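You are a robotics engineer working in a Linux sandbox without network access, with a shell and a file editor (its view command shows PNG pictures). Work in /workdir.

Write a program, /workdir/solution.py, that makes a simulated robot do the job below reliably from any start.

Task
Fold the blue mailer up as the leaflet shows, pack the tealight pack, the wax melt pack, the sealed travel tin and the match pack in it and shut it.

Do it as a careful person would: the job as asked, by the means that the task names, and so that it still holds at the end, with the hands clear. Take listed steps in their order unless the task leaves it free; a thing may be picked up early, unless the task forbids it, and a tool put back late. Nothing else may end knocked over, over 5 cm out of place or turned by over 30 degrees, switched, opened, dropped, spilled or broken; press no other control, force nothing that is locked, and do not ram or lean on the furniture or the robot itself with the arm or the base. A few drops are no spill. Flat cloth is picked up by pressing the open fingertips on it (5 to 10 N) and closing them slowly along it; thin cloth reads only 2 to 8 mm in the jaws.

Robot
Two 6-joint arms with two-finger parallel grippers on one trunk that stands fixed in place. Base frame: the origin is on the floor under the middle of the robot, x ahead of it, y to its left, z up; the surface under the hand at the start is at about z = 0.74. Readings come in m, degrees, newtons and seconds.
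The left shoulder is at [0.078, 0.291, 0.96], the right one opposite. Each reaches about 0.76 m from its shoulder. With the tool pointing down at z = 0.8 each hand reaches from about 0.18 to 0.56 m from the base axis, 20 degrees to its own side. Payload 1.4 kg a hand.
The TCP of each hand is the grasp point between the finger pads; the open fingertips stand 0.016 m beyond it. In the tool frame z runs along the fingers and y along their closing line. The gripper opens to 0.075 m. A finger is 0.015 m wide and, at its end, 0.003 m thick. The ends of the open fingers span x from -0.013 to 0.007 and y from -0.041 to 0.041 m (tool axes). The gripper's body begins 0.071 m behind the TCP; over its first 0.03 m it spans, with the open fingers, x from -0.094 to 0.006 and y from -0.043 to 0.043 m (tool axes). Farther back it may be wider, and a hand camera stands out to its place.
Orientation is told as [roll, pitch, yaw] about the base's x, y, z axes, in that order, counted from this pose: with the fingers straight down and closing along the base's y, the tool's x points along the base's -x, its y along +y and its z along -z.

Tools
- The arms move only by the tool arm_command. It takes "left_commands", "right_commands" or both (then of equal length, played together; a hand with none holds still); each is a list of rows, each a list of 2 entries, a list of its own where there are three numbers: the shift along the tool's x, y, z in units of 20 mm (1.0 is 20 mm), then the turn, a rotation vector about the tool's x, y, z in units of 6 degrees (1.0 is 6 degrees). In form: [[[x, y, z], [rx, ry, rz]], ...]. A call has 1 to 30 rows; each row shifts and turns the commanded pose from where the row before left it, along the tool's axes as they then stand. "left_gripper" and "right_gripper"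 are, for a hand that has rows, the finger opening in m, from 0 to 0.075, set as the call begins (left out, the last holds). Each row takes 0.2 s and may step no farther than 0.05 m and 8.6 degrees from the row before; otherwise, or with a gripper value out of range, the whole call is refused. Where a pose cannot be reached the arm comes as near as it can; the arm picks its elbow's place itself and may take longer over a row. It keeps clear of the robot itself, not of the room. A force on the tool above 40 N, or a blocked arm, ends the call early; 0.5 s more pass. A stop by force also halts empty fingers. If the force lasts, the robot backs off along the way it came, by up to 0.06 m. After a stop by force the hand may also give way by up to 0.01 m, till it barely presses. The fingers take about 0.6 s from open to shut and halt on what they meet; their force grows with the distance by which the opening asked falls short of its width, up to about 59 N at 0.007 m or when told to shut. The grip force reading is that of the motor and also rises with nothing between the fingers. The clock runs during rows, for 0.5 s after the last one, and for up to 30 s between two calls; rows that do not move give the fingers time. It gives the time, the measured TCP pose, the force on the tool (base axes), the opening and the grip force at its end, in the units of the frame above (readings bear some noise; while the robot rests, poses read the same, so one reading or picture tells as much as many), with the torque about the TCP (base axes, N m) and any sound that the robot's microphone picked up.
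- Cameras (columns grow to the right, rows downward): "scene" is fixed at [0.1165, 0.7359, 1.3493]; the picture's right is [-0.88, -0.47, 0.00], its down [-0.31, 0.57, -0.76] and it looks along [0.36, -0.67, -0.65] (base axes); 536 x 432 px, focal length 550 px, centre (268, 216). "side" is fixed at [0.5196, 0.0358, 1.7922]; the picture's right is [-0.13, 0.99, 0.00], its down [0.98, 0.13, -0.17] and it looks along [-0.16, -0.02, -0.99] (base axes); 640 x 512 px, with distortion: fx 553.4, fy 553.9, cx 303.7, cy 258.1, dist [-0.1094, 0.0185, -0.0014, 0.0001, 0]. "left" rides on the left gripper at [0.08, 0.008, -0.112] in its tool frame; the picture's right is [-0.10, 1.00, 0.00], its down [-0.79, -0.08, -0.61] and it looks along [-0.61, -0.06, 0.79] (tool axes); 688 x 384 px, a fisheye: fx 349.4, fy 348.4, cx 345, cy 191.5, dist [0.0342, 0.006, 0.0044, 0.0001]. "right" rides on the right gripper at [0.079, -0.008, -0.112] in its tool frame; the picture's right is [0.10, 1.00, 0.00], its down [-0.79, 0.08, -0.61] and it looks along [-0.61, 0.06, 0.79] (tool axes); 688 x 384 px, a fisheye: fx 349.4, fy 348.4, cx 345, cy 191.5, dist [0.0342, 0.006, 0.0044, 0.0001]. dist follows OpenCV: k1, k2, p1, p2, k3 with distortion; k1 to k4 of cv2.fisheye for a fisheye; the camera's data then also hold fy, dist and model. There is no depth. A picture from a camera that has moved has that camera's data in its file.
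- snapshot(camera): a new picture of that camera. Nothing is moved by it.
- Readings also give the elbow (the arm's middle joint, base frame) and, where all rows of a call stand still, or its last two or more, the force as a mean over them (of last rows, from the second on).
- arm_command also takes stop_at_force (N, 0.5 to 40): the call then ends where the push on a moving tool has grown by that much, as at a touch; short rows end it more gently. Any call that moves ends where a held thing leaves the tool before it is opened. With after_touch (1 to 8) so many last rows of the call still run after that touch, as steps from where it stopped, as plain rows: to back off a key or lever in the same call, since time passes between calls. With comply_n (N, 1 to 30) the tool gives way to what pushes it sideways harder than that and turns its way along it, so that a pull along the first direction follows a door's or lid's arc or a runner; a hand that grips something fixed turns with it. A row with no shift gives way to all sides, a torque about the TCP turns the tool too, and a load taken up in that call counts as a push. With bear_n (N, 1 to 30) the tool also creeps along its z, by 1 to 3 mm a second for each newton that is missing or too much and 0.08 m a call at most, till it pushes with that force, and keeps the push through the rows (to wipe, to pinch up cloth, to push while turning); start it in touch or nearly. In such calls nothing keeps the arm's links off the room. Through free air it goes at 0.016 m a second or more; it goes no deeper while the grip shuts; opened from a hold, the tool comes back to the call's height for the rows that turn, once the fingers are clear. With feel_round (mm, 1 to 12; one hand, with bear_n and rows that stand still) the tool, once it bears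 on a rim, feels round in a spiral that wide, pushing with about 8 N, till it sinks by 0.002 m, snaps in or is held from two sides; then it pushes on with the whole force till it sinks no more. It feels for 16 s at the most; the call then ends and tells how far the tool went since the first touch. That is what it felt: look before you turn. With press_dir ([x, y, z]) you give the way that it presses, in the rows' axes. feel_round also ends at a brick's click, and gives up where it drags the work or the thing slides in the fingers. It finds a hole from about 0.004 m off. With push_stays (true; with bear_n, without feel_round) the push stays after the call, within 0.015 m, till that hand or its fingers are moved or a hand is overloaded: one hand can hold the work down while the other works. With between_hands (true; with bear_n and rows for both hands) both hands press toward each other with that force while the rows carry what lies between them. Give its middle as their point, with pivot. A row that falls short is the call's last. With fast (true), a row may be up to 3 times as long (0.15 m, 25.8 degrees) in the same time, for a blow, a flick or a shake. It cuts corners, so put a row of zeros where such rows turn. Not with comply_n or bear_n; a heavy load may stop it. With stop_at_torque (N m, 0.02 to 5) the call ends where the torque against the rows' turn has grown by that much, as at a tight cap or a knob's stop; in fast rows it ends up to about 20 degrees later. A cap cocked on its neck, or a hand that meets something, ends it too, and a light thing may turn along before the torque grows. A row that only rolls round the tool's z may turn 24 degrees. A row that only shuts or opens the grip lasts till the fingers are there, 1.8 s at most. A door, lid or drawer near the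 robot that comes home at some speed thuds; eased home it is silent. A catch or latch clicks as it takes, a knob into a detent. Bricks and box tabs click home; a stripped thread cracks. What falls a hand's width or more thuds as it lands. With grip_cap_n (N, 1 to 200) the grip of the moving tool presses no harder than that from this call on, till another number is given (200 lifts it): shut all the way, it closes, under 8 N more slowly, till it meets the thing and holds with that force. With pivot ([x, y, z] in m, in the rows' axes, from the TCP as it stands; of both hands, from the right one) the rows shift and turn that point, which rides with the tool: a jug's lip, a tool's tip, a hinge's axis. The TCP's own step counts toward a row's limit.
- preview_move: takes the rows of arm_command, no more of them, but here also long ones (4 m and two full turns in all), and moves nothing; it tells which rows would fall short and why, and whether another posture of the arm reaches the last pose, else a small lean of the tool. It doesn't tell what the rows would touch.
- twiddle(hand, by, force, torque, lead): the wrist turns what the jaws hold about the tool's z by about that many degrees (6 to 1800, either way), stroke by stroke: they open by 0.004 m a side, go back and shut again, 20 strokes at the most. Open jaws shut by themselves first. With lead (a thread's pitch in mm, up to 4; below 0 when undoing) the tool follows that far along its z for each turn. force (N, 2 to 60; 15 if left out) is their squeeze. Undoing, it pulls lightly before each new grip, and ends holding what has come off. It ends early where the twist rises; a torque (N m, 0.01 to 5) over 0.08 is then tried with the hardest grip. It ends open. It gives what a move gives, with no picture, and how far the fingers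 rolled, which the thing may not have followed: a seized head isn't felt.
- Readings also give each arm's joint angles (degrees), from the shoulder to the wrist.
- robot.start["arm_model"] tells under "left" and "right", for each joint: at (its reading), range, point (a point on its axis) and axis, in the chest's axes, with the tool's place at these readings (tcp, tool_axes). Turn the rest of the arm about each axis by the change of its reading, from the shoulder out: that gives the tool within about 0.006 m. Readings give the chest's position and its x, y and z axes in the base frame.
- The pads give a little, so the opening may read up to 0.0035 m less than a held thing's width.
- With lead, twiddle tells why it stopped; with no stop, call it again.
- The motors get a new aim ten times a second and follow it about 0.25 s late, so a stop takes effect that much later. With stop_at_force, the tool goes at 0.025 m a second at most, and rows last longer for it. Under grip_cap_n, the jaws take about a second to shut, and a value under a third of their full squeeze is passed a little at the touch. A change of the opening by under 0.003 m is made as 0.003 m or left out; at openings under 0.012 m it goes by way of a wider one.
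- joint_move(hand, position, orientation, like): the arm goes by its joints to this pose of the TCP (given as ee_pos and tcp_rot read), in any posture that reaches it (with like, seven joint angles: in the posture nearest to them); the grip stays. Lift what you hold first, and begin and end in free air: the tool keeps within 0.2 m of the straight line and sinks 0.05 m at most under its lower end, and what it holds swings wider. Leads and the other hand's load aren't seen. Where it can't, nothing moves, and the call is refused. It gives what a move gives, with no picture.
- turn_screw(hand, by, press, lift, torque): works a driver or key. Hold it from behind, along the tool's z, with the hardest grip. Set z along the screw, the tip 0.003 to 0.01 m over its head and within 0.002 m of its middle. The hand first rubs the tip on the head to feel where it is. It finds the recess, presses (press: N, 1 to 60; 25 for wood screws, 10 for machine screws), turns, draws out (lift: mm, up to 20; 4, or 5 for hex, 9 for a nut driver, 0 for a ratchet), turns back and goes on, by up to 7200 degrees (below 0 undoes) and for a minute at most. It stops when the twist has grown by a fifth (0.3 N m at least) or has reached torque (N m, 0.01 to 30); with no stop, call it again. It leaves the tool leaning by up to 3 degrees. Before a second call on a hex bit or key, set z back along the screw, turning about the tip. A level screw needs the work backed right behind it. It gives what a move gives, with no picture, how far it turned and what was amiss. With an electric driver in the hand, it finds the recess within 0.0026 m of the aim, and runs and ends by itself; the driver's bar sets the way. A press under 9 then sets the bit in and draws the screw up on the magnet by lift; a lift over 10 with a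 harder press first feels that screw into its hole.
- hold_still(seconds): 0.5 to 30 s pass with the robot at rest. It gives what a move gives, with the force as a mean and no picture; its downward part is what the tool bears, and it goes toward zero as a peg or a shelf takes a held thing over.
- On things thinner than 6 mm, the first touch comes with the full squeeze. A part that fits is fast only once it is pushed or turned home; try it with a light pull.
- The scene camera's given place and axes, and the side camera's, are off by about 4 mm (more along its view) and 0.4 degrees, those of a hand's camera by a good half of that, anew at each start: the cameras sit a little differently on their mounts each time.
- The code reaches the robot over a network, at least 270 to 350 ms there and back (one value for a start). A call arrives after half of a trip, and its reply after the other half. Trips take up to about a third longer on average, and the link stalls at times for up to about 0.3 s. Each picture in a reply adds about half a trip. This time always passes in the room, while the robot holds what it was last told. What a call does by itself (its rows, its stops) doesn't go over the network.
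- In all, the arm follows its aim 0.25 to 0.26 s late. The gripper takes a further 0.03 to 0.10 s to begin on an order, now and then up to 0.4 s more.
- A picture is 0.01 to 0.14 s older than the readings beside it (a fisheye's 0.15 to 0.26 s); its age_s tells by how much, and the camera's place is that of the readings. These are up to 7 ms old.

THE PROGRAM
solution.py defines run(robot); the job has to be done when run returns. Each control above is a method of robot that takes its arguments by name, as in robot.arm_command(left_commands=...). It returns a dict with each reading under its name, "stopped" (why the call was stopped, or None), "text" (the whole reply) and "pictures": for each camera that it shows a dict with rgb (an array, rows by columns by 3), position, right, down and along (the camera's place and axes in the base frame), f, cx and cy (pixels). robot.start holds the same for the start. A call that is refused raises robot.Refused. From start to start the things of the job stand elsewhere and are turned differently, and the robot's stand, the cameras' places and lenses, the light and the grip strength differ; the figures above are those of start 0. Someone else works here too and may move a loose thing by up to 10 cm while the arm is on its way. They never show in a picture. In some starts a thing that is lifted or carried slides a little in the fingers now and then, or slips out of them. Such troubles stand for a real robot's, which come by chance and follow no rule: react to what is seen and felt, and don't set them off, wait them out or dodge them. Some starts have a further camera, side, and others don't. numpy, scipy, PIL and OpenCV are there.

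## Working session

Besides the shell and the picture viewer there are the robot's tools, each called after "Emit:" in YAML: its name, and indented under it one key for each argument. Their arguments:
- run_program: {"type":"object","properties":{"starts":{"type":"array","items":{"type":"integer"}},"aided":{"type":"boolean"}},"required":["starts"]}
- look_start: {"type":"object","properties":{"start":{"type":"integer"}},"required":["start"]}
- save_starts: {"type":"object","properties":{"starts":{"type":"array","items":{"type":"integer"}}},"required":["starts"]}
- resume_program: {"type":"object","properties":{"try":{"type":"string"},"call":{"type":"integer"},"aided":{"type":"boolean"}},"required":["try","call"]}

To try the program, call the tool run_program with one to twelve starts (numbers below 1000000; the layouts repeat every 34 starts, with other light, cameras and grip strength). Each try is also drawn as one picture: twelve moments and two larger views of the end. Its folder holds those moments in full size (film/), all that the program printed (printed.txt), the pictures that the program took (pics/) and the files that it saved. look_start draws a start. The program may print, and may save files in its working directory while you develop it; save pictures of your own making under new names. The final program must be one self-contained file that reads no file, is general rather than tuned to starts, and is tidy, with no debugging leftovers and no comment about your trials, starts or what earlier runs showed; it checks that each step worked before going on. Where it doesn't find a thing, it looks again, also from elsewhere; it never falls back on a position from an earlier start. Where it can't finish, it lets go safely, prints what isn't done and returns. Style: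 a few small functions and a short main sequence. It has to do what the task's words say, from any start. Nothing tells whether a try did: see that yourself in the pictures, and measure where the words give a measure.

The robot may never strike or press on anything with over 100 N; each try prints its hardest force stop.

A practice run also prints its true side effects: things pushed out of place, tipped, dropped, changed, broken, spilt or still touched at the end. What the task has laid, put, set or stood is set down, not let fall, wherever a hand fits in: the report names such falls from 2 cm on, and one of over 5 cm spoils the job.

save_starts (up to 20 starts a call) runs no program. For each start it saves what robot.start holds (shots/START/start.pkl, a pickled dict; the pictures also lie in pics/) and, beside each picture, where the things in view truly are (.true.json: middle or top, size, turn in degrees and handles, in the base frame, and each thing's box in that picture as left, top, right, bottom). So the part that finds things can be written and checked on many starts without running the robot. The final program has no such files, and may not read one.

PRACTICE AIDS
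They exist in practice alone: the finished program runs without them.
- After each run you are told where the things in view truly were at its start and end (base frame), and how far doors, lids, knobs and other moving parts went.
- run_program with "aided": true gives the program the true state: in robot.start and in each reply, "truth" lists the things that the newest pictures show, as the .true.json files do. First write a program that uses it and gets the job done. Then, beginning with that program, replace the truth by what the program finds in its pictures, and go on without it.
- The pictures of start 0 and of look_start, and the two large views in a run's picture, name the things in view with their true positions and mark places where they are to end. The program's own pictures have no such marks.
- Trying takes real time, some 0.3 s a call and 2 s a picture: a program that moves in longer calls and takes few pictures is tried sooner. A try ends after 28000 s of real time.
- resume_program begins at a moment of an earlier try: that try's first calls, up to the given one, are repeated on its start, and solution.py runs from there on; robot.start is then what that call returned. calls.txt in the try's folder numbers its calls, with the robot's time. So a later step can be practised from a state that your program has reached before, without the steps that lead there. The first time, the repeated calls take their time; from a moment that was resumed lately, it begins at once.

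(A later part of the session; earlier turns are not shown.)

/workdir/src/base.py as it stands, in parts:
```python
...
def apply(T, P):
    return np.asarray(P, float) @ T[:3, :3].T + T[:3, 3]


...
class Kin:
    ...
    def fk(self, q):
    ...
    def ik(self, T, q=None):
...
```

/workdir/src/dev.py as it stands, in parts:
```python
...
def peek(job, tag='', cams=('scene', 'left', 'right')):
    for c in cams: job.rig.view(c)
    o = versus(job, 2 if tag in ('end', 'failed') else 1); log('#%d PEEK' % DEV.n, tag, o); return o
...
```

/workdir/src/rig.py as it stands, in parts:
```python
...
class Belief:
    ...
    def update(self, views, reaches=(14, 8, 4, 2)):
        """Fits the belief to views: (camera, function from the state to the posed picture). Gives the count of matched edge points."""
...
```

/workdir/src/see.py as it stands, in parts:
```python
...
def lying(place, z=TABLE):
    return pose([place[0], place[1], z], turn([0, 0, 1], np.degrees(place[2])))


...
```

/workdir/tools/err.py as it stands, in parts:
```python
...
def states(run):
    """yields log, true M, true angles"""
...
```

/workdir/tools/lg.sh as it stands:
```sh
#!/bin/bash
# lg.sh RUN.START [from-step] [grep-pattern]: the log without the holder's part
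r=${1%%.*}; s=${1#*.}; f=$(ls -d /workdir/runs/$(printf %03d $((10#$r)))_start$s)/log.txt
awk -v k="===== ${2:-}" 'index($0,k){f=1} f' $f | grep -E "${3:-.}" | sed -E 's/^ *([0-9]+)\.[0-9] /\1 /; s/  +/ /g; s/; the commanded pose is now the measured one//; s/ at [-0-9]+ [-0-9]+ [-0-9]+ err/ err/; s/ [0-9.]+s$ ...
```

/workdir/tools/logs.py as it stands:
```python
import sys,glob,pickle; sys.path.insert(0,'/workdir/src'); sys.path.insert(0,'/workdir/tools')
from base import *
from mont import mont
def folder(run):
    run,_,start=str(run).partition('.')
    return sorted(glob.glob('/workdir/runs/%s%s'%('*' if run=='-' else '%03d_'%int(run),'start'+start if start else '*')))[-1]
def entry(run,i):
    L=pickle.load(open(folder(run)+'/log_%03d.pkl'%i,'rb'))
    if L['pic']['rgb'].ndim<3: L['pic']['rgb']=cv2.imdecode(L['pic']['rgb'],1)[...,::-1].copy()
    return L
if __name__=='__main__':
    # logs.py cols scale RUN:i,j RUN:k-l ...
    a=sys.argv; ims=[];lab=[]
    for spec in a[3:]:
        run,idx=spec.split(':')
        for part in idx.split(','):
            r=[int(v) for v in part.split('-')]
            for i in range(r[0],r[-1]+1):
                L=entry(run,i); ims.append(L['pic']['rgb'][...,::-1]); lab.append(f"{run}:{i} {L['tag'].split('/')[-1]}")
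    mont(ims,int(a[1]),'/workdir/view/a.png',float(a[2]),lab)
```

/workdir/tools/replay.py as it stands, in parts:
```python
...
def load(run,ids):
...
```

View /workdir/view/a.png

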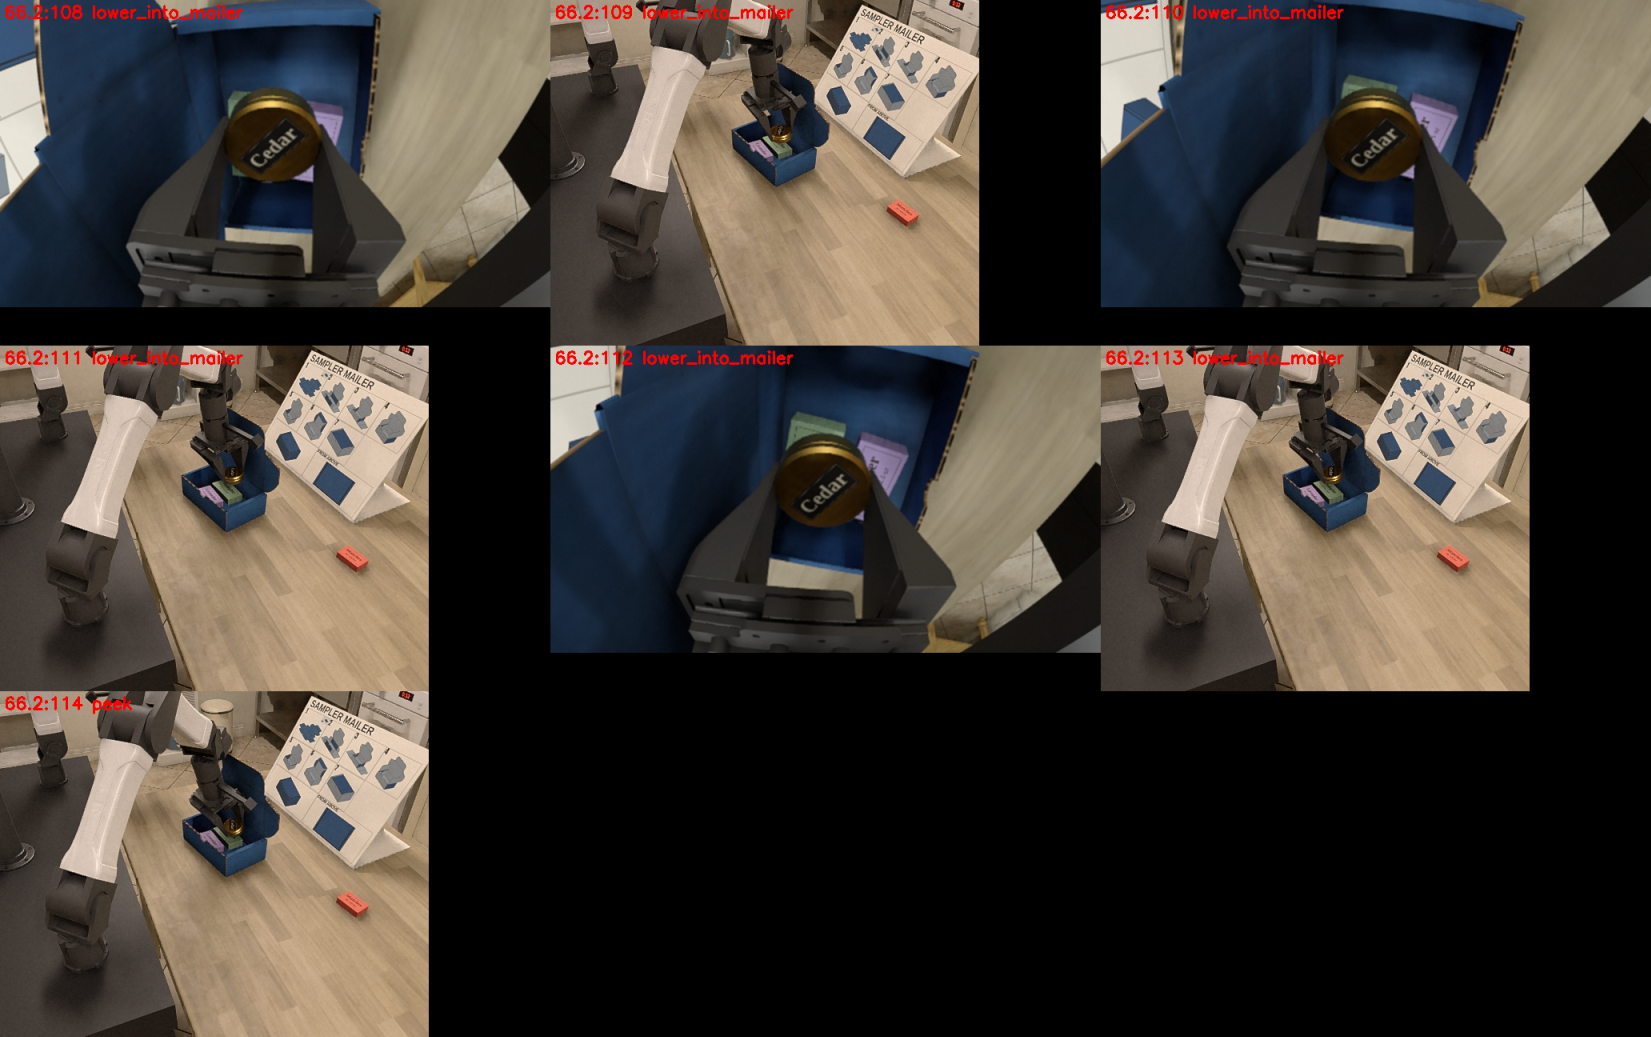

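```bash
cd /workdir; cat > /tmp/a1.py <<'E'
import sys,pickle; sys.path.insert(0,'/workdir/src'); sys.path.insert(0,'/workdir/tools')
from base import *
from logs import entry
np.set_printoptions(precision=0,suppress=True,linewidth=200)
from rig import *
def stream(f):
    with open(f,'rb') as f:
        while f.peek(1): yield pickle.load(f)
for run,cs in (('066_start2',(335,370,373)),('066_start8',(352,368,371)),('066_start4',range(300,400))):
    for S in stream('/workdir/runs/%s/states.pkl'%run):
        if S['calls'] in cs:
            M=lying(S['x'][:3])
            for h in 'LR':
                cmd,_,_,k=S['H'][h]; K=Kin.__new__(Kin); K.__dict__.update(k)
                P=apply(np.linalg.inv(M),cmd[:3,3])*1000
                if abs(P[0])<60 and abs(P[1])<40 and P[2]<60:
                    q,room=K.ik(cmd); T,pts,ax=K.fk(q)
                    print(run,S['calls'],h,'q',np.degrees(q),room,'tcp',P,'pts',[tuple(int(v) for v in p) for p in apply(np.linalg.inv(M),pts[2:])*1000])
E
python3 /tmp/a1.py; grep -n '' runs/066_start2/calls.txt | sed -n 372,376p | cut -c1-300
python3 - <<'E'
import sys; sys.path.insert(0,'/workdir/tools')
from logs import *
a=[cv2.resize(entry('66.2',i)['pic']['rgb'][:260,100:380,::-1],None,fx=2.6,fy=2.6,interpolation=cv2.INTER_CUBIC) for i in (113,114)]
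cv2.imwrite('/workdir/view/a.png',np.hstack(a))
E
```

```text
066_start2 335 L q [ 48.  45.  87.  35. 101. -40.] 52.95744148980798 tcp [-6. 11. 52.] pts [(-142, -196, 406), (20, -45, 285), (60, -8, 222), (33, -24, 179)]
066_start2 373 R q [ 45.  46.  86.  34.  99. -57.] 54.15706687015093 tcp [24. 13. 52.] pts [(103, -237, 404), (-11, -47, 284), (-41, 0, 221), (-20, -22, 178)]
066_start8 352 R q [ 44.  45.  88.  35.  97. -58.] 52.60708989152641 tcp [36.  1. 50.] pts [(105, -239, 407), (-1, -47, 284), (-27, 0, 219), (-8, -26, 177)]
066_start8 371 R q [ 42.  53.  71.  58.  90. -58.] 30.19762576856926 tcp [ 35. -16.  53.] pts [(98, -215, 379), (-11, -5, 292), (-28, 27, 217), (-10, -8, 183)]
066_start4 308 L q [ 46.  46.  87.  41. 100. -39.] 47.22413441032979 tcp [-33.   6.  47.] pts [(-151, -180, 403), (11, -31, 282), (46, 0, 213), (16, -18, 174)]
066_start4 309 L q [ 43.  46.  86.  40. 100. -42.] 47.64573534714684 tcp [-46.  24.  47.] pts [(-158, -172, 402), (-2, -14, 281), (31, 20, 213), (2, 0, 173)]
066_start4 310 L q [ 43.  50.  87.  37.  99. -42.] 51.00021625099612 tcp [-49.  17.  16.] pts [(-151, -164, 390), (-3, -14, 252), (29, 18, 182), (0, -3, 144)]
066_start4 311 L q [ 43.  49.  87.  37. 100. -42.] 51.16888168096066 tcp [-46.  24.  25.] pts [(-152, -166, 393), (-2, -14, 259), (31, 20, 191), (2, 0, 151)]
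066_start4 327 L q [ 43.  53.  71.  59.  89. -40.] 29.015340439996482 tcp [-34. -10.  51.] pts [(-148, -162, 378), (18, 4, 289), (43, 29, 213), (14, 0, 180)]
066_start4 328 L q [ 42.  52.  74.  60.  87. -42.] 28.08517520673833 tcp [-48. -21.  47.] pts [(-153, -159, 381), (7, 8, 284), (28, 31, 206), (0, -1, 175)]
066_start4 329 L q [ 42.  55.  76.  56.  86. -42.] 32.143412382258234 tcp [-49. -23.  19.] pts [(-147, -153, 370), (7, 8, 254), (28, 30, 176), (0, -2, 146)]
066_start4 330 L q [ 42.  55.  75.  57.  87. -42.] 31.478796748689582 tcp [-48. -21.  25.] pts [(-149, -155, 372), (7, 8, 262), (28, 31, 184), (0, -1, 153)]
066_start4 346 R q [ 45.  45.  88.  36.  96. -50.] 52.25389211327029 tcp [23.  4. 48.] pts [(131, -216, 407), (-6, -43, 284), (-39, -1, 219), (-16, -24, 177)]
066_start4 347 R q [ 43.  45.  87.  36.  96. -53.] 52.048326662121426 tcp [37. 20. 49.] pts [(137, -208, 405), (7, -29, 284), (-23, 14, 220), (-2, -8, 178)]
066_start4 348 R q [ 43.  49.  88.  33.  95. -53.] 55.30323698365849 tcp [38. 13. 18.] pts [(131, -200, 393), (8, -29, 255), (-22, 12, 189), (0, -11, 148)]
066_start4 349 R q [ 43.  48.  88.  32.  96. -53.] 55.602265545699154 tcp [37. 20. 27.] pts [(133, -202, 396), (7, -28, 262), (-23, 14, 198), (-2, -8, 156)]
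066_start4 365 R q [ 44.  52.  73.  55.  87. -53.] 32.63414619978692 tcp [ 21. -13.  50.] pts [(119, -197, 382), (-16, -4, 291), (-38, 27, 217), (-17, -6, 182)]
066_start4 366 R q [ 42.  52.  75.  57.  85. -54.] 31.180008448839324 tcp [ 35. -25.  45.] pts [(124, -195, 384), (-4, -2, 285), (-23, 26, 209), (-3, -10, 176)]
066_start4 367 R q [ 42.  55.  77.  53.  84. -54.] 35.217551538452284 tcp [ 35. -27.  16.] pts [(119, -188, 373), (-4, -2, 256), (-23, 25, 180), (-3, -10, 147)]
066_start4 368 R q [ 42.  54.  76.  53.  85. -54.] 34.58806157856616 tcp [ 35. -25.  23.] pts [(121, -190, 376), (-4, -2, 263), (-23, 26, 187), (-3, -9, 154)]
372:372 700.8 s snapshot
373:373 703.3 s arm_command
374:374 704.9 s arm_command
375:375 705.2 s snapshot
376:376 705.7 s snapshot
```

View /workdir/view/a.png

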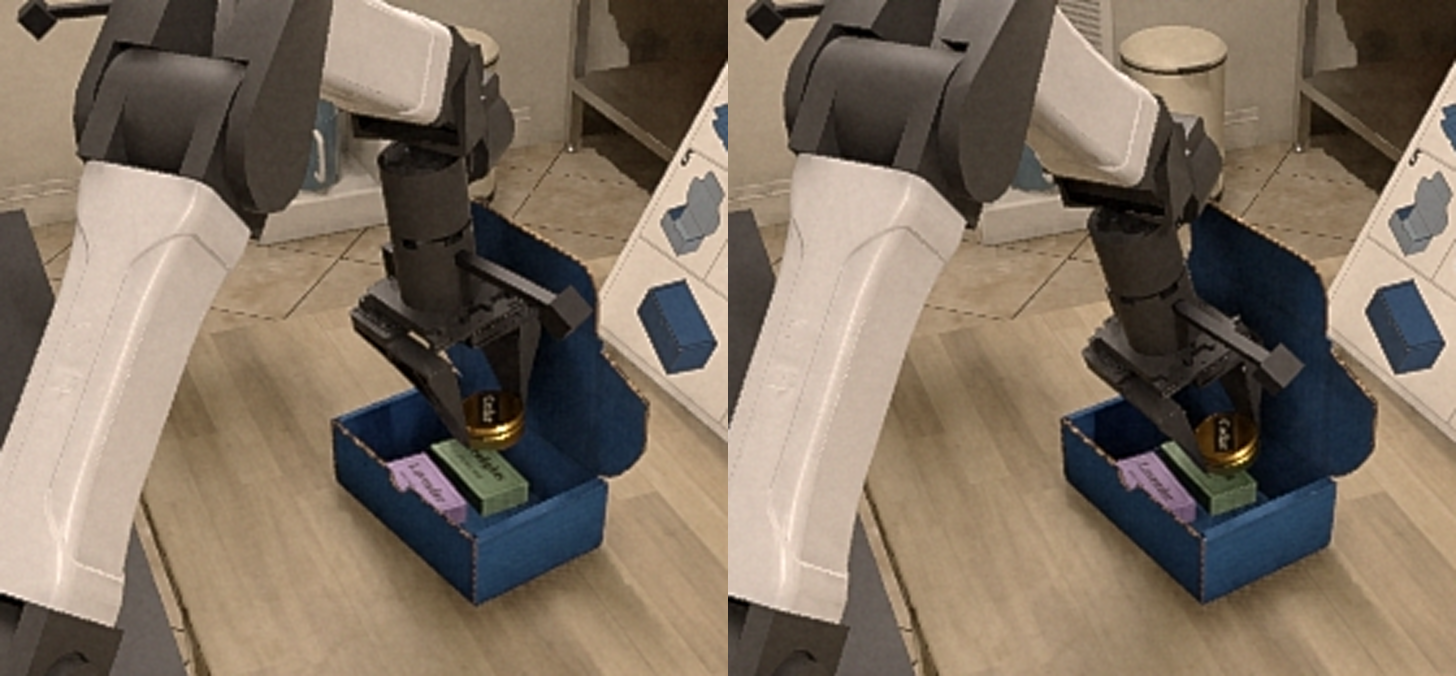

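```bash
cd /workdir; grep -c 'leant' runs/066*/log.txt; for s in 1 11 5 4; do echo == $s; W=150 tools/lg.sh 66.$s shut_lid | grep -v -E 'fly|joint_move' | head -34; done
```

```text
runs/066_start1/log.txt:0
runs/066_start11/log.txt:0
runs/066_start12/log.txt:0
runs/066_start13/log.txt:0
runs/066_start2/log.txt:6
runs/066_start26/log.txt:0
runs/066_start4/log.txt:0
runs/066_start5/log.txt:0
runs/066_start6/log.txt:0
runs/066_start7/log.txt:6
runs/066_start8/log.txt:4
runs/066_start9/log.txt:0
== 1
886 c510 ===== shut_lid
888 c511 bring_lid_down | L 193 -16 191 e 3 4 1 F -0.2 0.3 -1.2 w45.5
891 c512 hover | R -129 -50 92 e -4 1 2 F 6.3 2.2 -1.3 w0.0
891 c515 #150 LOOK hover n474 ag0.94 err 0 3 1 wingR=87(92)
895 c516 steady | R -89 -49 64 e -9 2 4 F 8.8 0.9 -8.4 w0.0
895 c519 #153 LOOK steady n412 ag0.94 err 0 3 1 wingR=87(92)
900 c520 bring_lid_down | L -1 56 230 e 3 -1 3 F 0.0 0.1 -1.1 w45.5 | R -90 -48 64 e -9 3 4 F 8.1 0.6 -8.5 w0.0
903 c521 bring_lid_down | L 3 22 148 e 6 1 -6 F 0.1 1.5 -3.5 w45.5 | R -89 -48 63 e -8 4 3 F 6.9 -0.5 -8.5 w0.0
905 c522 bring_lid_down | L 2 12 136 e 5 12 1 F -0.5 0.4 -4.9 w44.9 | R -89 -48 63 e -8 3 3 F 6.7 -0.3 -8.5 w0.0
908 c523 bring_lid_down | L 2 -2 120 e 5 11 3 F -1.1 -0.3 -4.4 w38.6 | R -89 -48 63 e -7 3 3 F 7.1 0.7 -8.5 w0.0
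911 c524 bring_lid_down | R -171 -52 94 e -1 -1 4 F 1.9 0.3 -0.9 w0.0
913 c525 bring_lid_down | L 2 -19 101 e 5 6 3 F -1.1 0.6 -4.3 w38.6
914 c526 bring_lid_down | L 2 -27 88 e 6 3 2 F -2.4 2.7 -6.1 w38.3
915 c527 bring_lid_down | L 3 -32 74 e 6 0 1 F -2.6 4.3 -6.5 w38.6
918 c528 press_lid | L -3 -9 115 e 0 37 27 F -4.4 -2.4 -10.0 w65.0
918 c529 !! press_lid stopped in row 11 (left hand): the held thing left the tool
923 c530 press_lid | L -3 -31 179 e 1 -0 -5 F 1.1 -0.4 1.7 w63.5
926 c535 #157 LOOK shut_lid n619 ag0.94 err 0 3 0 wingL=88(92)
926 c535 !! WITHDRAW the lid does not stay shut
926 c536 #158 PEEK failed err 0 3 0 front=93(?) back=90(?) lid=27(?) tuck=71(?) outerL=90(90) topL=80(80) innerL=99(99) fearL=90(?) bearL=90(?) wingL=
934 c544 #162 LOOK regain n606 ag0.94 err 0 3 0 wingL=87(92)
940 c545 bring_lid_down | L 191 -19 190 e 1 1 0 F -0.0 -0.5 0.1 w44.7
943 c546 hover | R -125 -49 90 e 0 2 0 F -1.3 -1.2 0.5 w0.0
943 c549 #165 LOOK hover n430 ag0.94 err 0 3 -0 front=93(89)
948 c550 steady | R -84 -50 63 e -4 1 3 F 4.6 0.2 -8.1 w0.0
948 c553 #168 LOOK steady n431 ag0.95 err 1 4 1
953 c554 open_lid | L 126 -39 176 e -0 0 -1 F 1.4 -0.6 0.1 w33.6 | R -86 -49 63 e -4 2 3 F 5.0 0.3 -8.4 w0.0
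959 c555 open_lid | L 55 103 183 e -1 -2 4 F -0.5 1.0 -0.1 w33.6 | R -85 -49 63 e -4 2 3 F 4.3 0.1 -8.3 w0.0
962 c556 open_lid | L 123 11 200 e -3 -2 -4 F 3.8 -2.2 1.2 w33.6 | R -85 -49 63 e -4 2 3 F 4.2 0.1 -8.3 w0.0
962 c559 #171 LOOK open_lid n369 ag0.94 err 1 3 1 lid=-5(-3) tuck=65(64)
969 c560 bring_lid_down | L -5 59 224 e -2 -3 -0 F 0.7 -0.3 0.2 w44.7 | R -85 -49 62 e -3 3 2 F 3.6 0.0 -8.0 w0.0
973 c561 bring_lid_down | L 2 21 143 e 6 1 -11 F 0.7 1.3 -1.6 w44.7 | R -85 -49 63 e -3 3 3 F 2.6 -1.4 -8.2 w0.0
975 c562 bring_lid_down | L 1 7 129 e 5 8 -5 F -0.0 0.3 -2.9 w44.7 | R -85 -49 62 e -3 3 2 F 2.6 -1.1 -8.2 w0.0
977 c563 bring_lid_down | L 2 -6 113 e 5 7 -4 F -0.4 -0.8 -2.2 w38.3 | R -84 -49 63 e -2 2 3 F 1.9 -0.2 -7.9 w0.0
== 11
954 c552 ===== shut_lid
955 c553 bring_lid_down | L 192 -17 189 e 2 3 -1 F 0.4 -0.2 0.2 w45.6
958 c554 hover | R -124 -51 91 e 1 -0 1 F 0.3 0.4 0.4 w0.0
958 c557 #166 LOOK hover n513 ag0.95 err -8 0 1 wingR=85(91)
963 c558 steady | R -85 -50 65 e -5 1 5 F 5.5 0.7 -8.8 w0.0
963 c561 #169 LOOK steady n490 ag0.95 err -8 -0 1 wingR=85(91)
967 c562 bring_lid_down | L -5 55 228 e -2 0 2 F 0.2 -0.4 -0.3 w45.6 | R -87 -49 64 e -5 2 4 F 4.7 0.3 -8.8 w0.0
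971 c563 bring_lid_down | L 2 24 148 e 5 2 -7 F -0.0 2.0 -3.3 w45.6 | R -87 -49 65 e -5 3 5 F 4.7 -0.5 -9.1 w0.0
973 c564 bring_lid_down | L 2 13 131 e 5 12 -4 F -0.0 0.2 -3.3 w45.4 | R -87 -49 64 e -5 3 4 F 4.3 -0.3 -9.0 w0.0
975 c565 bring_lid_down | L 1 -1 118 e 4 11 -0 F 0.1 -1.0 -2.8 w38.9 | R -87 -49 64 e -5 2 4 F 4.6 0.4 -8.9 w0.0
978 c566 bring_lid_down | R -169 -54 91 e 1 -3 1 F -1.5 -0.8 0.5 w0.0
980 c567 bring_lid_down | L 0 -16 101 e 4 8 2 F 0.3 -1.1 -2.1 w38.9
981 c568 bring_lid_down | L 0 -24 89 e 3 5 2 F -0.8 0.4 -3.5 w38.9
983 c569 bring_lid_down | L 0 -29 75 e 4 3 1 F -0.5 0.2 -3.0 w38.9
985 c570 press_lid | L -5 -8 110 e -1 37 22 F -2.6 -3.5 -7.0 w64.8
985 c571 !! press_lid stopped in row 12 (left hand): the held thing left the tool
990 c572 press_lid | L -2 -30 180 e 1 -0 -4 F 0.4 -0.2 1.3 w63.7
993 c577 #173 LOOK shut_lid n666 ag0.92 err -8 -1 -0 tuck=80(70) wingR=86(91)
993 c577 !! WITHDRAW the lid does not stay shut
993 c578 #174 PEEK failed err -8 -1 -0 front=93(?) back=89(?) lid=27(?) tuck=80(?) outerL=89(90) topL=78(80) innerL=100(99) fearL=90(?) bearL=90(?) wi
1001 c586 #178 LOOK regain n722 ag0.91 err -8 -1 -0 innerR=101(97) wingR=85(91)
1007 c587 bring_lid_down | L 191 -20 190 e 1 -0 0 F -0.2 -0.0 -0.3 w44.8
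1010 c588 hover | R -127 -49 90 e -2 2 0 F 2.0 0.1 -0.3 w0.0
1010 c591 #181 LOOK hover n478 ag0.95 err -8 -0 -0 front=94(89) tuck=72(70) innerR=101(97) wingR=85(91)
1014 c592 steady | R -84 -49 64 e -4 2 4 F 5.5 0.6 -8.6 w0.0
1014 c595 #184 LOOK steady n468 ag0.96 err -8 -1 -0 front=94(89) innerR=101(96) wingR=85(91)
1020 c596 open_lid | L 126 -38 178 e 0 -0 -0 F 0.1 0.1 -0.2 w33.8 | R -86 -49 64 e -4 3 4 F 6.3 0.8 -8.5 w0.0
1026 c597 open_lid | L 56 104 183 e 0 -2 4 F 0.7 -1.3 -0.6 w33.8 | R -85 -49 64 e -4 3 4 F 4.9 0.5 -8.6 w0.0
1029 c598 open_lid | L 125 12 200 e -1 -1 -4 F 2.2 -1.4 0.6 w33.8 | R -85 -49 64 e -4 3 4 F 4.8 0.5 -8.6 w0.0
1029 c601 #187 LOOK open_lid n363 ag0.92 err -8 0 0 front=94(89) lid=-5(-4) tuck=68(65) innerR=101(96) wingR=85(91)
1036 c602 bring_lid_down | L -3 61 224 e 1 2 2 F 0.0 -0.2 -0.5 w44.8 | R -86 -49 64 e -3 3 4 F 4.6 0.5 -8.5 w0.0
1039 c603 bring_lid_down | L 3 25 144 e 6 5 -10 F 0.2 1.0 -1.9 w44.8 | R -86 -48 64 e -3 3 4 F 4.3 -0.6 -8.8 w0.0
1041 c604 bring_lid_down | L 3 11 129 e 6 11 -5 F -0.3 0.0 -2.8 w45.1 | R -86 -48 64 e -3 3 4 F 4.7 -0.0 -8.6 w0.0
1044 c605 bring_lid_down | L 3 -5 114 e 6 8 -4 F -0.3 -0.8 -2.2 w38.6 | R -86 -49 64 e -3 3 4 F 4.4 0.3 -8.7 w0.0
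== 5
815 c473 ===== shut_lid
817 c474 bring_lid_down | L 192 -16 190 e 2 4 -0 F -0.2 -0.2 -0.2 w44.8
819 c475 hover | R -122 -53 89 e 3 -2 -1 F -2.9 -0.8 1.0 w0.0
819 c478 #148 LOOK hover n451 ag0.95 err -8 2 0
824 c479 steady | R -84 -51 62 e -4 -0 2 F 3.2 0.1 -7.9 w0.0
824 c482 #151 LOOK steady n451 ag0.95 err -8 3 0
828 c483 bring_lid_down | L -4 61 231 e -1 4 2 F -0.3 0.2 -0.4 w44.8 | R -85 -50 62 e -4 1 2 F 3.2 0.2 -8.0 w0.0
832 c484 bring_lid_down | L 1 25 156 e 5 3 1 F -1.0 2.8 -5.7 w45.2 | R -85 -50 62 e -4 1 2 F 2.0 -1.4 -8.3 w0.0
834 c485 bring_lid_down | L 2 -8 126 e 5 -8 -9 F 0.1 2.9 -3.4 w45.2 | R -85 -50 62 e -4 1 2 F 1.9 -1.2 -8.3 w0.0
837 c486 bring_lid_down | L 2 -28 106 e 5 -15 -12 F 0.1 2.5 -2.4 w40.3 | R -84 -50 62 e -3 1 2 F 1.0 -0.9 -8.4 w0.0
839 c487 bring_lid_down | R -167 -54 90 e 3 -3 0 F -2.0 -0.4 1.0 w0.0
841 c488 bring_lid_down | L 5 -32 85 e 8 -8 -13 F 0.3 0.9 -0.3 w40.1
842 c489 bring_lid_down | L 5 -37 74 e 8 -8 -13 F 0.0 0.9 -0.5 w40.1
844 c490 bring_lid_down | L 6 -37 63 e 9 -5 -12 F 0.1 0.7 -0.7 w40.3
846 c491 press_lid | L 4 -41 84 e 8 5 -5 F -0.8 -1.0 -1.8 w64.3
851 c492 press_lid | L 2 -46 67 e 6 4 2 F -2.4 -0.8 -13.7 w64.3
857 c493 press_lid | L 0 -33 178 e 4 5 -6 F 0.4 -0.5 1.7 w64.3
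861 c498 #155 LOOK shut_lid n513 ag0.96 err -9 2 0
861 c498 !! WITHDRAW the lid does not stay shut
861 c499 #156 PEEK failed err -9 2 0 front=92(?) back=89(?) lid=55(?) tuck=82(?) outerL=89(90) topL=80(80) innerL=99(99) fearL=90(?) bearL=90(?) wingL
868 c507 #160 LOOK regain n587 ag0.97 err -8 2 1
874 c508 bring_lid_down | L 193 -20 190 e 3 -0 0 F -0.5 -0.0 -0.5 w45.2
877 c509 hover | R -128 -49 92 e -3 2 2 F 3.0 0.6 -0.4 w0.0
877 c512 #163 LOOK hover n470 ag0.98 err -8 2 0 tuck=48(48)
881 c513 steady | R -86 -49 62 e -6 2 2 F 6.1 1.2 -7.5 w0.0
881 c516 #166 LOOK steady n384 ag0.95 err -7 3 0
886 c517 open_lid | L 127 -81 139 e 1 0 -2 F -0.1 0.2 0.0 w34.2 | R -88 -49 62 e -7 3 2 F 6.3 1.2 -7.5 w0.0
895 c519 open_lid | L 53 112 188 e -3 -2 2 F 1.1 -0.9 -0.3 w34.4 | R -87 -49 62 e -6 3 2 F 4.7 0.4 -7.7 w0.0
897 c520 open_lid | L 124 14 210 e -2 -2 -5 F 2.0 -1.1 0.7 w34.2 | R -87 -49 62 e -6 3 2 F 4.7 0.4 -7.7 w0.0
897 c523 #169 LOOK open_lid n411 ag0.93 err -8 3 1 lid=-4(-1)
904 c524 bring_lid_down | L -7 67 237 e -4 7 6 F 1.3 -2.2 -0.9 w45.2 | R -87 -49 61 e -4 3 1 F 4.2 0.6 -7.3 w0.0
908 c525 bring_lid_down | L -0 11 144 e 3 -6 -9 F 0.3 2.9 -3.3 w45.5 | R -87 -49 61 e -4 3 1 F 4.3 -0.1 -7.4 w0.0
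911 c526 bring_lid_down | L 0 -10 122 e 4 -7 -11 F 0.6 1.8 -2.4 w45.2 | R -87 -49 61 e -4 3 1 F 4.6 0.4 -7.3 w0.0
911 c527 !! bring_lid_down stopped in row 3 (left hand): the held thing left the tool
== 4
827 c464 ===== shut_lid
829 c465 bring_lid_down | L 186 -18 190 e -4 2 0 F 0.9 -0.5 0.8 w45.6
832 c466 hover | R -124 -52 92 e 1 -1 2 F 0.4 0.3 0.3 w0.0
832 c469 #145 LOOK hover n321 ag0.95 err 3 -5 1
836 c470 steady | R -86 -49 62 e -6 2 2 F 4.1 -0.1 -7.3 w0.0
836 c473 #148 LOOK steady n309 ag0.94 err 2 -5 1
841 c474 bring_lid_down | L -5 58 231 e -2 0 4 F -0.3 0.5 -0.9 w45.6 | R -87 -48 61 e -6 3 1 F 4.5 0.2 -7.2 w0.0
845 c475 bring_lid_down | L -3 21 153 e 1 -1 -2 F -0.3 2.0 -4.8 w45.6 | R -87 -48 61 e -6 3 1 F 5.2 -0.2 -7.2 w0.0
847 c476 bring_lid_down | L -2 2 130 e 1 1 -5 F 0.5 0.7 -3.3 w44.9 | R -86 -49 61 e -5 3 1 F 3.6 -0.5 -7.2 w0.0
850 c477 bring_lid_down | L -2 -10 116 e 1 2 -2 F -0.3 -0.5 -3.0 w39.4 | R -86 -49 61 e -4 3 1 F 3.5 -0.1 -7.3 w0.0
853 c478 bring_lid_down | R -169 -52 92 e 1 -1 2 F -0.6 -0.5 0.5 w0.0
855 c479 bring_lid_down | L -2 -23 97 e 1 1 -2 F -0.8 -0.3 -2.4 w39.4
856 c480 bring_lid_down | L -2 -28 87 e 1 1 -1 F -1.0 0.1 -3.3 w39.4
858 c481 bring_lid_down | L -2 -32 74 e 2 -0 -1 F -2.0 1.7 -4.5 w39.4
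860 c482 press_lid | L -5 -39 89 e -2 6 0 F -0.4 -1.9 -1.9 w63.6
865 c483 press_lid | L -1 -50 60 e 2 0 -5 F 0.3 -3.3 -9.0 w63.6
871 c484 press_lid | L -5 -39 179 e -2 -1 -4 F 0.6 -0.3 1.8 w63.6
875 c489 #152 LOOK shut_lid n505 ag0.97 err 1 -5 -0 lid=87(91)
875 c492 #155 PEEK end err 1 -5 -0 front=92(89) back=89(91) lid=87(91) tuck=82(?) outerL=90(90) topL=80(80) innerL=99(99) fearL=90(?) bearL=90(?) wing
```

```bash
cd /workdir; for s in 1 11 6 4; do echo == $s; W=130 tools/lg.sh 66.$s fold_flaps | awk '/===== shut_lid/{exit} {print}' | grep -E 'LOOK|!!|felt|PEEK|take_tuck' | head -42; done; grep -E 'LOOK' runs/066_start1/log.txt | tail -22 | awk '{print $1,$2,$5,$9,$10,$11}' | tr '\n' ';'
```

```text
== 1
765 c427 #123 LOOK hover n363 ag0.96 err 0 1 0
777 c436 #126 LOOK face_robot n413 ag0.97 err 2 2 -0
781 c440 #129 LOOK clamp_lid n414 ag0.90 err 1 3 0
792 c447 #132 LOOK swing n269 ag0.95 err 0 3 -0
798 c449 felt tuck 0>17.9 T2.5
800 c450 felt tuck 15>17.8 T1.8
801 c451 felt tuck 30>22.1 T2.7
802 c452 felt tuck 42>30.4 T3.8
803 c453 felt tuck 50>34.5 T5.5
805 c454 felt tuck 55>56.3 T6.7
806 c455 felt tuck 70>77.2 T5.9
807 c456 felt tuck 85>91.1 T5.7
809 c457 felt tuck 100>107.5 T5.4
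810 c458 felt tuck 110>114.1 T6.0
814 c463 #135 LOOK release n272 ag0.97 err 0 4 1 lid=-2(1) tuck=57(58)
818 c467 #138 LOOK swing n350 ag0.97 err 1 4 1
823 c469 felt wing 5>17.5 T2.4
825 c470 felt wing 25>22.9 T2.7
826 c471 felt wing 45>41.5 T3.1
828 c472 felt wing 65>66.4 T3.4
829 c473 felt wing 85>88.3 T3.5
830 c474 felt wing 105>105.3 T3.9
832 c475 felt wing 125>124.9 T4.4
833 c476 felt wing 130>132.7 T4.4
839 c482 #141 LOOK release n334 ag0.97 err 0 3 0 wingR=88(92)
844 c483 take_tuck | R -34 -1 214 e -4 -4 0 F 4.8 7.6 -4.3 w36.2
846 c484 take_tuck | R 10 46 185 e -5 -2 1 F 3.7 5.8 -3.2 w36.2
848 c485 take_tuck | R 11 45 184 e -4 -3 -1 F 3.0 5.3 -2.7 w2.0
850 c486 take_tuck | L 72 58 90 e 3 -3 -2 F -1.2 0.9 -0.3 w62.3
852 c487 take_tuck | L 152 58 122 e 4 -1 1 F -1.5 1.2 -1.3 w62.3
855 c492 #144 LOOK swing n335 ag0.92 err 0 3 1 wingR=88(92)
861 c494 felt wing 5>14.1 T2.0
863 c495 felt wing 25>21.6 T2.3
864 c496 felt wing 45>41.3 T2.2
866 c497 felt wing 65>71.4 T2.9
867 c498 felt wing 85>86.2 T3.1
868 c499 felt wing 105>104.9 T3.5
870 c500 felt wing 125>126.2 T4.5
871 c501 felt wing 130>135.6 T3.8
877 c507 #147 LOOK release n395 ag0.93 err 0 3 1 wingL=89(92) wingR=86(92)
== 11
850 c481 #145 LOOK clamp_lid n397 ag0.92 err -8 -1 -0
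861 c488 #148 LOOK swing n217 ag0.93 err -8 -1 -1
867 c490 felt tuck 0>14.6 T3.8
869 c491 felt tuck 15>17.7 T3.3
870 c492 felt tuck 30>24.2 T3.8
871 c493 felt tuck 44>29.6 T4.8
873 c494 felt tuck 50>47.9 T6.1
874 c495 felt tuck 65>76.8 T4.7
875 c496 felt tuck 80>90.6 T3.7
876 c497 felt tuck 95>94.4 T4.1
878 c498 felt tuck 110>98.7 T5.6
879 c499 felt tuck 110>107.7 T6.1
880 c500 felt tuck 110>114.8 T5.6
884 c505 #151 LOOK release n211 ag0.96 err -8 -1 -1 tuck=57(59)
888 c509 #154 LOOK swing n281 ag0.95 err -8 -1 -1
893 c511 felt wing 5>15.9 T2.5
894 c512 felt wing 25>21.3 T3.1
896 c513 felt wing 45>43.1 T2.9
897 c514 felt wing 65>71.5 T1.6
898 c515 felt wing 85>88.3 T1.4
900 c516 felt wing 105>104.7 T1.7
901 c517 felt wing 125>122.8 T2.8
902 c518 felt wing 130>130.0 T2.8
908 c524 #157 LOOK release n276 ag0.95 err -7 -1 -0 wingR=85(91)
912 c525 take_tuck | R -31 2 212 e -1 -2 -2 F 1.1 1.8 -1.1 w35.9
914 c526 take_tuck | R 14 46 184 e -1 -3 -1 F 2.2 3.0 -1.7 w35.9
916 c527 take_tuck | R 14 46 184 e -1 -4 -0 F 2.5 3.5 -2.1 w1.9
918 c528 take_tuck | L 69 59 88 e 2 -1 -4 F -0.2 0.4 0.3 w62.4
920 c529 take_tuck | L 146 57 122 e -1 -1 1 F 0.3 -0.6 0.3 w62.4
923 c534 #160 LOOK swing n292 ag0.91 err -7 1 -0 wingR=85(91)
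929 c536 felt wing 5>17.1 T1.3
930 c537 felt wing 25>19.5 T2.2
932 c538 felt wing 45>38.5 T2.4
933 c539 felt wing 63>71.2 T2.1
935 c540 felt wing 83>85.7 T1.7
936 c541 felt wing 103>100.2 T1.8
937 c542 felt wing 123>124.0 T2.4
938 c543 felt wing 130>129.7 T2.3
944 c549 #163 LOOK release n320 ag0.91 err -8 -0 1 wingL=90(92) wingR=85(91)
== 6
751 c395 #121 LOOK hover n349 ag0.98 err -8 -2 -0
764 c404 #124 LOOK face_robot n420 ag0.97 err -9 -1 -0
769 c408 #127 LOOK clamp_lid n474 ag0.94 err -9 -1 1
781 c415 #130 LOOK swing n277 ag0.96 err -9 -1 -0
788 c417 felt tuck 0>16.1 T3.4
790 c418 felt tuck 15>19.1 T3.0
791 c419 felt tuck 30>23.5 T3.2
793 c420 felt tuck 43>30.0 T4.5
794 c421 felt tuck 50>39.8 T5.9
796 c422 felt tuck 60>86.2 T4.3
798 c423 felt tuck 75>108.9 T-0.4
800 c424 felt tuck 90>92.6 T-0.4
801 c425 felt tuck 105>100.2 T0.7
802 c426 felt tuck 110>111.9 T0.9
806 c431 #133 LOOK release n316 ag0.97 err -9 -0 -1 tuck=40(34)
811 c435 #136 LOOK swing n371 ag0.97 err -9 0 -0 tuck=39(34)
817 c437 felt wing 5>17.7 T1.7
818 c438 felt wing 25>20.7 T1.6
820 c439 felt wing 45>38.0 T2.5
822 c440 felt wing 63>64.5 T3.1
823 c441 felt wing 83>82.9 T3.6
824 c442 felt wing 103>103.4 T3.4
826 c443 felt wing 123>121.5 T4.3
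827 c444 felt wing 130>131.8 T4.2
833 c450 #139 LOOK release n346 ag0.97 err -10 -0 -0 tuck=40(34) wingR=87(92)
839 c451 take_tuck | R -33 15 227 e -3 -4 -3 F 0.7 1.5 -1.0 w36.3
841 c452 take_tuck | R 10 50 186 e -5 -4 -3 F 1.0 1.9 -1.4 w36.3
843 c453 take_tuck | R 10 50 186 e -5 -3 -2 F 0.7 1.7 -1.2 w2.0
845 c454 take_tuck | L 69 60 93 e 4 3 1 F -1.9 1.4 -0.6 w62.4
847 c455 take_tuck | L 146 58 123 e 1 2 1 F -0.8 1.6 -1.3 w62.4
851 c460 #142 LOOK swing n308 ag0.92 err -10 -1 -0 tuck=40(39) wingR=87(92)
857 c462 felt wing 5>8.6 T1.5
859 c463 felt wing 25>19.8 T2.4
860 c464 felt wing 45>47.3 T1.7
861 c465 felt wing 65>70.8 T2.1
863 c466 felt wing 85>84.5 T2.4
864 c467 felt wing 105>102.2 T3.1
866 c468 felt wing 125>125.6 T4.7
867 c469 felt wing 130>139.7 T4.2
873 c475 #145 LOOK release n204 ag0.85 err -13 -3 -1 wingL=84(93) wingR=87(92)
885 c478 !! WITHDRAW a flap of the lid does not stay folded
885 c479 #146 PEEK failed err -13 -3 -1 front=93(?) back=89(?) tuck=40(38) outerL=90(90) topL=80(80) innerL=99(99) fearL=90(90) be
== 4
704 c381 #118 LOOK hover n334 ag0.97 err 2 -5 0
716 c390 #121 LOOK face_robot n315 ag0.97 err 2 -5 -1
721 c394 #124 LOOK clamp_lid n229 ag0.93 err 5 -5 -0 lid=1(-3)
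732 c401 #127 LOOK swing n255 ag0.94 err 3 -6 -0 lid=2(0)
738 c403 felt tuck 0>9.8 T4.8
740 c404 felt tuck 15>17.0 T5.5
741 c405 felt tuck 30>26.4 T6.2
743 c406 felt tuck 45>46.7 T5.7
744 c407 felt tuck 60>69.8 T4.2
745 c408 felt tuck 75>76.8 T3.8
747 c409 felt tuck 90>88.9 T4.0
748 c410 felt tuck 105>99.8 T5.0
749 c411 felt tuck 110>108.4 T5.0
750 c412 felt tuck 110>110.2 T5.0
754 c417 #130 LOOK release n258 ag0.98 err 3 -5 -1 tuck=54(57)
758 c421 #133 LOOK swing n338 ag0.99 err 2 -5 -0
764 c423 felt wing 5>17.9 T2.8
766 c424 felt wing 25>24.6 T3.1
767 c425 felt wing 45>44.3 T3.6
768 c426 felt wing 65>73.8 T2.4
770 c427 felt wing 85>86.3 T2.9
771 c428 felt wing 105>108.9 T2.2
772 c429 felt wing 125>125.4 T3.5
774 c430 felt wing 130>133.1 T3.8
780 c436 #136 LOOK release n353 ag0.98 err 3 -6 -1 wingR=91(92)
785 c437 take_tuck | R -30 -4 214 e -0 -5 -2 F 2.5 2.9 -2.4 w35.9
787 c438 take_tuck | R 16 37 185 e 1 -7 0 F 3.4 4.2 -3.1 w35.9
789 c439 take_tuck | R 16 40 188 e 1 -4 3 F 3.4 3.7 -3.1 w2.0
791 c440 take_tuck | L 70 57 85 e 0 -3 -7 F 1.4 -0.9 1.4 w61.6
792 c441 take_tuck | L 147 58 123 e -2 -2 2 F 0.5 -0.8 0.7 w61.6
796 c446 #139 LOOK swing n315 ag0.95 err 3 -3 -1
802 c448 felt wing 5>16.9 T3.7
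804 c449 felt wing 25>33.7 T3.0
805 c450 felt wing 45>55.4 T2.0
807 c451 felt wing 65>69.6 T1.2
808 c452 felt wing 85>83.9 T1.2
809 c453 felt wing 105>106.1 T0.2
811 c454 felt wing 125>124.3 T0.2
812 c455 felt wing 130>131.3 T1.1
818 c461 #142 LOOK release n299 ag0.94 err 4 -5 -0 wingL=90(92)
781.6 c440 fold_flaps/clamp_lid 397 1 267;792.7 c447 fold_tuck/swing 397 1 267;814.3 c463 fold_tuck/release 395 2 267;818.3 c467 fold_wing/swing 396 2 267;839.4 c482 fold_wing/release 394 1 266;855.7 c492 fold_wing/swing 394 1 267;877.3 c507 fold_wing/release 393 3 267;891.2 c515 steady/hover 393 3 267;895.6 c519 bring_lid_down/steady 393 4 267;926.7 c535 attempt/shut_lid 363 7 268;934.5 c544 attempt/regain 363 7 268;943.4 c549 steady/hover 363 7 268;948.0 c553 bring_lid_down/steady 364 9 268;962.4 c559 bring_lid_down/open_lid 366 8 267;994.6 c574 attempt/shut_lid 326 7 268;1001.9 c583 attempt/regain 325 7 268;1011.3 c588 steady/hover 325 8 268;1016.0 c592 bring_lid_down/steady 325 10 268;1030.9 c598 bring_lid_down/open_lid 328 10 267;1065.7 c614 attempt/shut_lid 283 5 268;1073.3 c623 attempt/regain 283 5 268;1082.3 c628 steady/hover 282 6 268;
```

```bash
cd /workdir; cat src/walls.py
```

```text
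from turn import *


def crack_lid(job, push):
    """Lifts the flat lid by a finger's friction on the tuck flap's edge, till its crease keeps a slight bend."""
    arc = Arc(job, 'lid', (0, 283, 1), aim(-90, 0, 14), panel='tuck', pad=14, tuck=6)
    edge = np.array([0, 283.0, 0])
    job.work([job.spot(edge + (0, 12, 50), arc.axes, arc.pad)], grip=28, **TRAVEL)
    job.hold((0, 100), aim(-90, -5, -12), 8.5)
    job.work([job.spot(edge + out * Y, arc.axes, arc.pad, (0, -inward, -down)) for out, inward, down in ((10, 0, 0), (9, 0, 4), (0, 1, 4), (0, push, 3))], step=0.008)
    job.work([arc.spot(a, min(a / 20, 1) * 1.2, push) for a in (6, 12, 18, 24, 30)], step=0.008, wait=1)
    job.work([arc.spot(18, 1, push - 1), arc.spot(8, 0, push / 2), arc.spot(6), arc.spot(6, shift=(0, 25, 10))], step=0.008)
    job.let_go(30)
    job.expect(5, lid=7, tuck=2)
    job.look()


def lid_gapes(job):
    return job.on_panel('tuck', (0, 283, 0))[2] > 10


def from_behind(angle):
    return aim(-90, 0, np.interp(angle, (50, 100, 150), (62, 50, 35)))


def hold_base(job):
    if not job.holding:
        job.hold((0, -24), aim(-90, -5, -52), 9, above=30)


def swing_lid_up(job):
    """Slides the closed fingers in under the lid and swings it up, so that the back wall follows."""
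    hold_base(job)
    bend = job.angle('lid')
    job.work([job.spot((0, y, z), aim(-90, 0, 45)) for y, z in ((313, 28), (293, 3), (273, 3), (265, 33))], grip=0, step=0.015)
    way = [(10, 'tuck', 271, 10), (30, 'tuck', 271, 15), (50, 'tuck', 268, 18), (62, 'lid', 215, 15), (72, 'lid', 170, 10)]
    job.work([Arc(job, 'back', (0, y, -2), aim(-90, 0, 50), panel, lid=bend + give, tuck=3).spot(a, 120 / (y - 59)) for a, panel, y, give in way], step=0.015)
    arc = Arc(job, 'back', (0, 160, -2), from_behind, 'lid', lid=bend + 9)
    job.sweep(arc, 72, 115, 1.5, stride=22)
    job.work([arc.spot(a) for a in (100, 80, 60, 40)], step=0.015)
    job.expect(back=55)


def push_back_wall(job, end):
    """Pushes the back wall over so far that it springs back to upright."""
    arc, behind = Arc(job, 'back', (0, 109, -2), from_behind), job.spot((0, 200, 70), aim(-90, 0, 45))
    if not job.holding:
        job.fly({job.worker: behind[0]}, 0)
        hold_base(job)
    start = min(job.angle('back') - 13, 65)
    job.work([arc.spot(start)], step=0.015)
    job.sweep(arc, start, end, 1.5, stride=18)
    job.rig.pause(6)
    job.work([arc.spot(a, max(0, (a - 100) / 10)) for a in (135, 120, 100, 85)] + [behind], step=0.015)
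    job.let_go(30)
    job.help([job.spot((30, -190, 70), aim(-90, 0, -40))], **TRAVEL)
    job.expect(25, back=80)
    job.expect(8, lid=-2)
    job.expect(10, bearL=-22, bearR=-22)
    job.look(0.006)


def lid_side(job):
    """The hand on whose side the lid lies while the mailer stands sideways."""
    return 'L' if np.cos(job.room.sideways[2]) > 0 else 'R'


def raise_back(job):
    job.sides(lid_side(job), -SIGN[lid_side(job)])
    for push in (7, 9, 6, 11):
        if not lid_gapes(job):
            crack_lid(job, push)
    if not lid_gapes(job):
        raise Failed('the lid does not lift')
    if job.angle('back') < 50:
        swing_lid_up(job)
    for end in (146, 151, 156):
        if job.angle('back') < 85:
            push_back_wall(job, end)
    if job.angle('back') < 80:
        raise Failed('the back wall does not stand')


def tipped(job, degrees, depth):
    """A hand astride the tuck flap of the tipped mailer, with its fingertips that far down the flap."""
    return job.spot(job.on_panel('tuck', (0, 283 - depth, 1), base=degrees), turn(X, -degrees * 0.6) @ aim(-90, -40, 0))


def slip_under_front(job, rod):
    """Tips the mailer backward by its lid, lays the closed fingers under the front wall and lowers it onto them.
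    The tipping finger creeps down the tuck flap, so that its friction keeps the mailer from sliding."""
    job.help([job.spot((0, 170, 260), aim(-90, -40, 10)), tipped(job, 0, -32)], grip=45, **TRAVEL)
    job.help([tipped(job, a, 14 + 0.6 * a) for a in (0, 10, 20, 30, 40)], step=0.015)
    job.work([job.spot((68, y, z), rod) for y, z in ((-149, 43), (-129, 3), (-92, 3))], grip=0, deg=8)
    job.help([tipped(job, a, 46 - 0.2 * a) for a in (30, 20, 10, 6)] + [tipped(job, 6, -32)], step=0.015)
    job.help([job.spot((-40, 40, 265), aim(-90, -35, 0)), job.spot((-50, 0, 200), aim(-105, -25, -5))], grip=0, **TRAVEL)
    job.expect(5, base=7)
    job.doubt(3, 'front', 'lid')
    job.doubt(6, 'back')


def raise_front(job):
    job.sides(OTHER[lid_side(job)], -SIGN[lid_side(job)])
    rod = aim(-90, 0, -45)
    slip_under_front(job, rod)
    job.hold((-20, 22), aim(-105, -12, -6), 18, above=90)
    lifted = job.angle('front') + 3 * job.angle('base')
    job.expect(0.05, base=0)
    if lifted < 7:
        raise Failed('the finger is not under the front wall')
    arc = Arc(job, 'front', (68, -105, -2), lambda a: aim(-90, np.interp(a, (20, 80), (0, 16)), np.interp(a, (100, 150), (-45, -42))))
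    job.sweep(arc, 20, 130, 5, stride=30)
    job.sweep(arc, 130, 147, 6, 2)
    job.work([arc.spot(a, max(0, (a - 100) / 10)) for a in (135, 120, 100, 85)] + [job.spot((60, -170, 70), rod)], step=0.015)
    job.let_go(90)
    job.expect(25, front=80)
    job.expect(8, fearL=-8, fearR=-8)
    job.look()
    if job.angle('front') < 60:
        raise Failed('the front wall does not stand')


def carry(job, goal):
    """Drags the pinched mailer to a new place."""
    T, _, P = job.holding
    way = route(job, goal)
    moves = [lying(place) @ np.linalg.inv(job.belief.place()) for place in way]
    job.holding = moves[-1] @ T, np.zeros(3), apply(moves[-1], P)
    job.help([raised(move @ T, 8) for move in moves] + [job.holding], step=0.015)
    job.belief.reset('place', way[-1], (0.006, 0.006, 0.05))


def face_robot(job):
    """Sets the mailer in the middle with its front wall toward the robot, unless it stands so."""
    if (abs(route(job, NEARER)[-1] - job.belief.get('place')) < (0.015, 0.015, 0.05)).all():
        return
    job.park(job.worker)
    grasps = [((x, -58, 36 if job.packed else 25), aim(-90, out, back)) for x, out, back in ((-30, -20, 0), (-10, -8, 0), (-45, -30, 0), (-45, -30, 10), (0, 0, 0))]
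    job.pinch(*next((g for g in grasps if job.rig.hands[job.helper].reaches(job.spot(*g)[0])), grasps[0]))
    carry(job, NEARER)
    job.let_go(60, grip=40)
    if not job.latched:
        job.expect(8, front=82)
    job.look()
```

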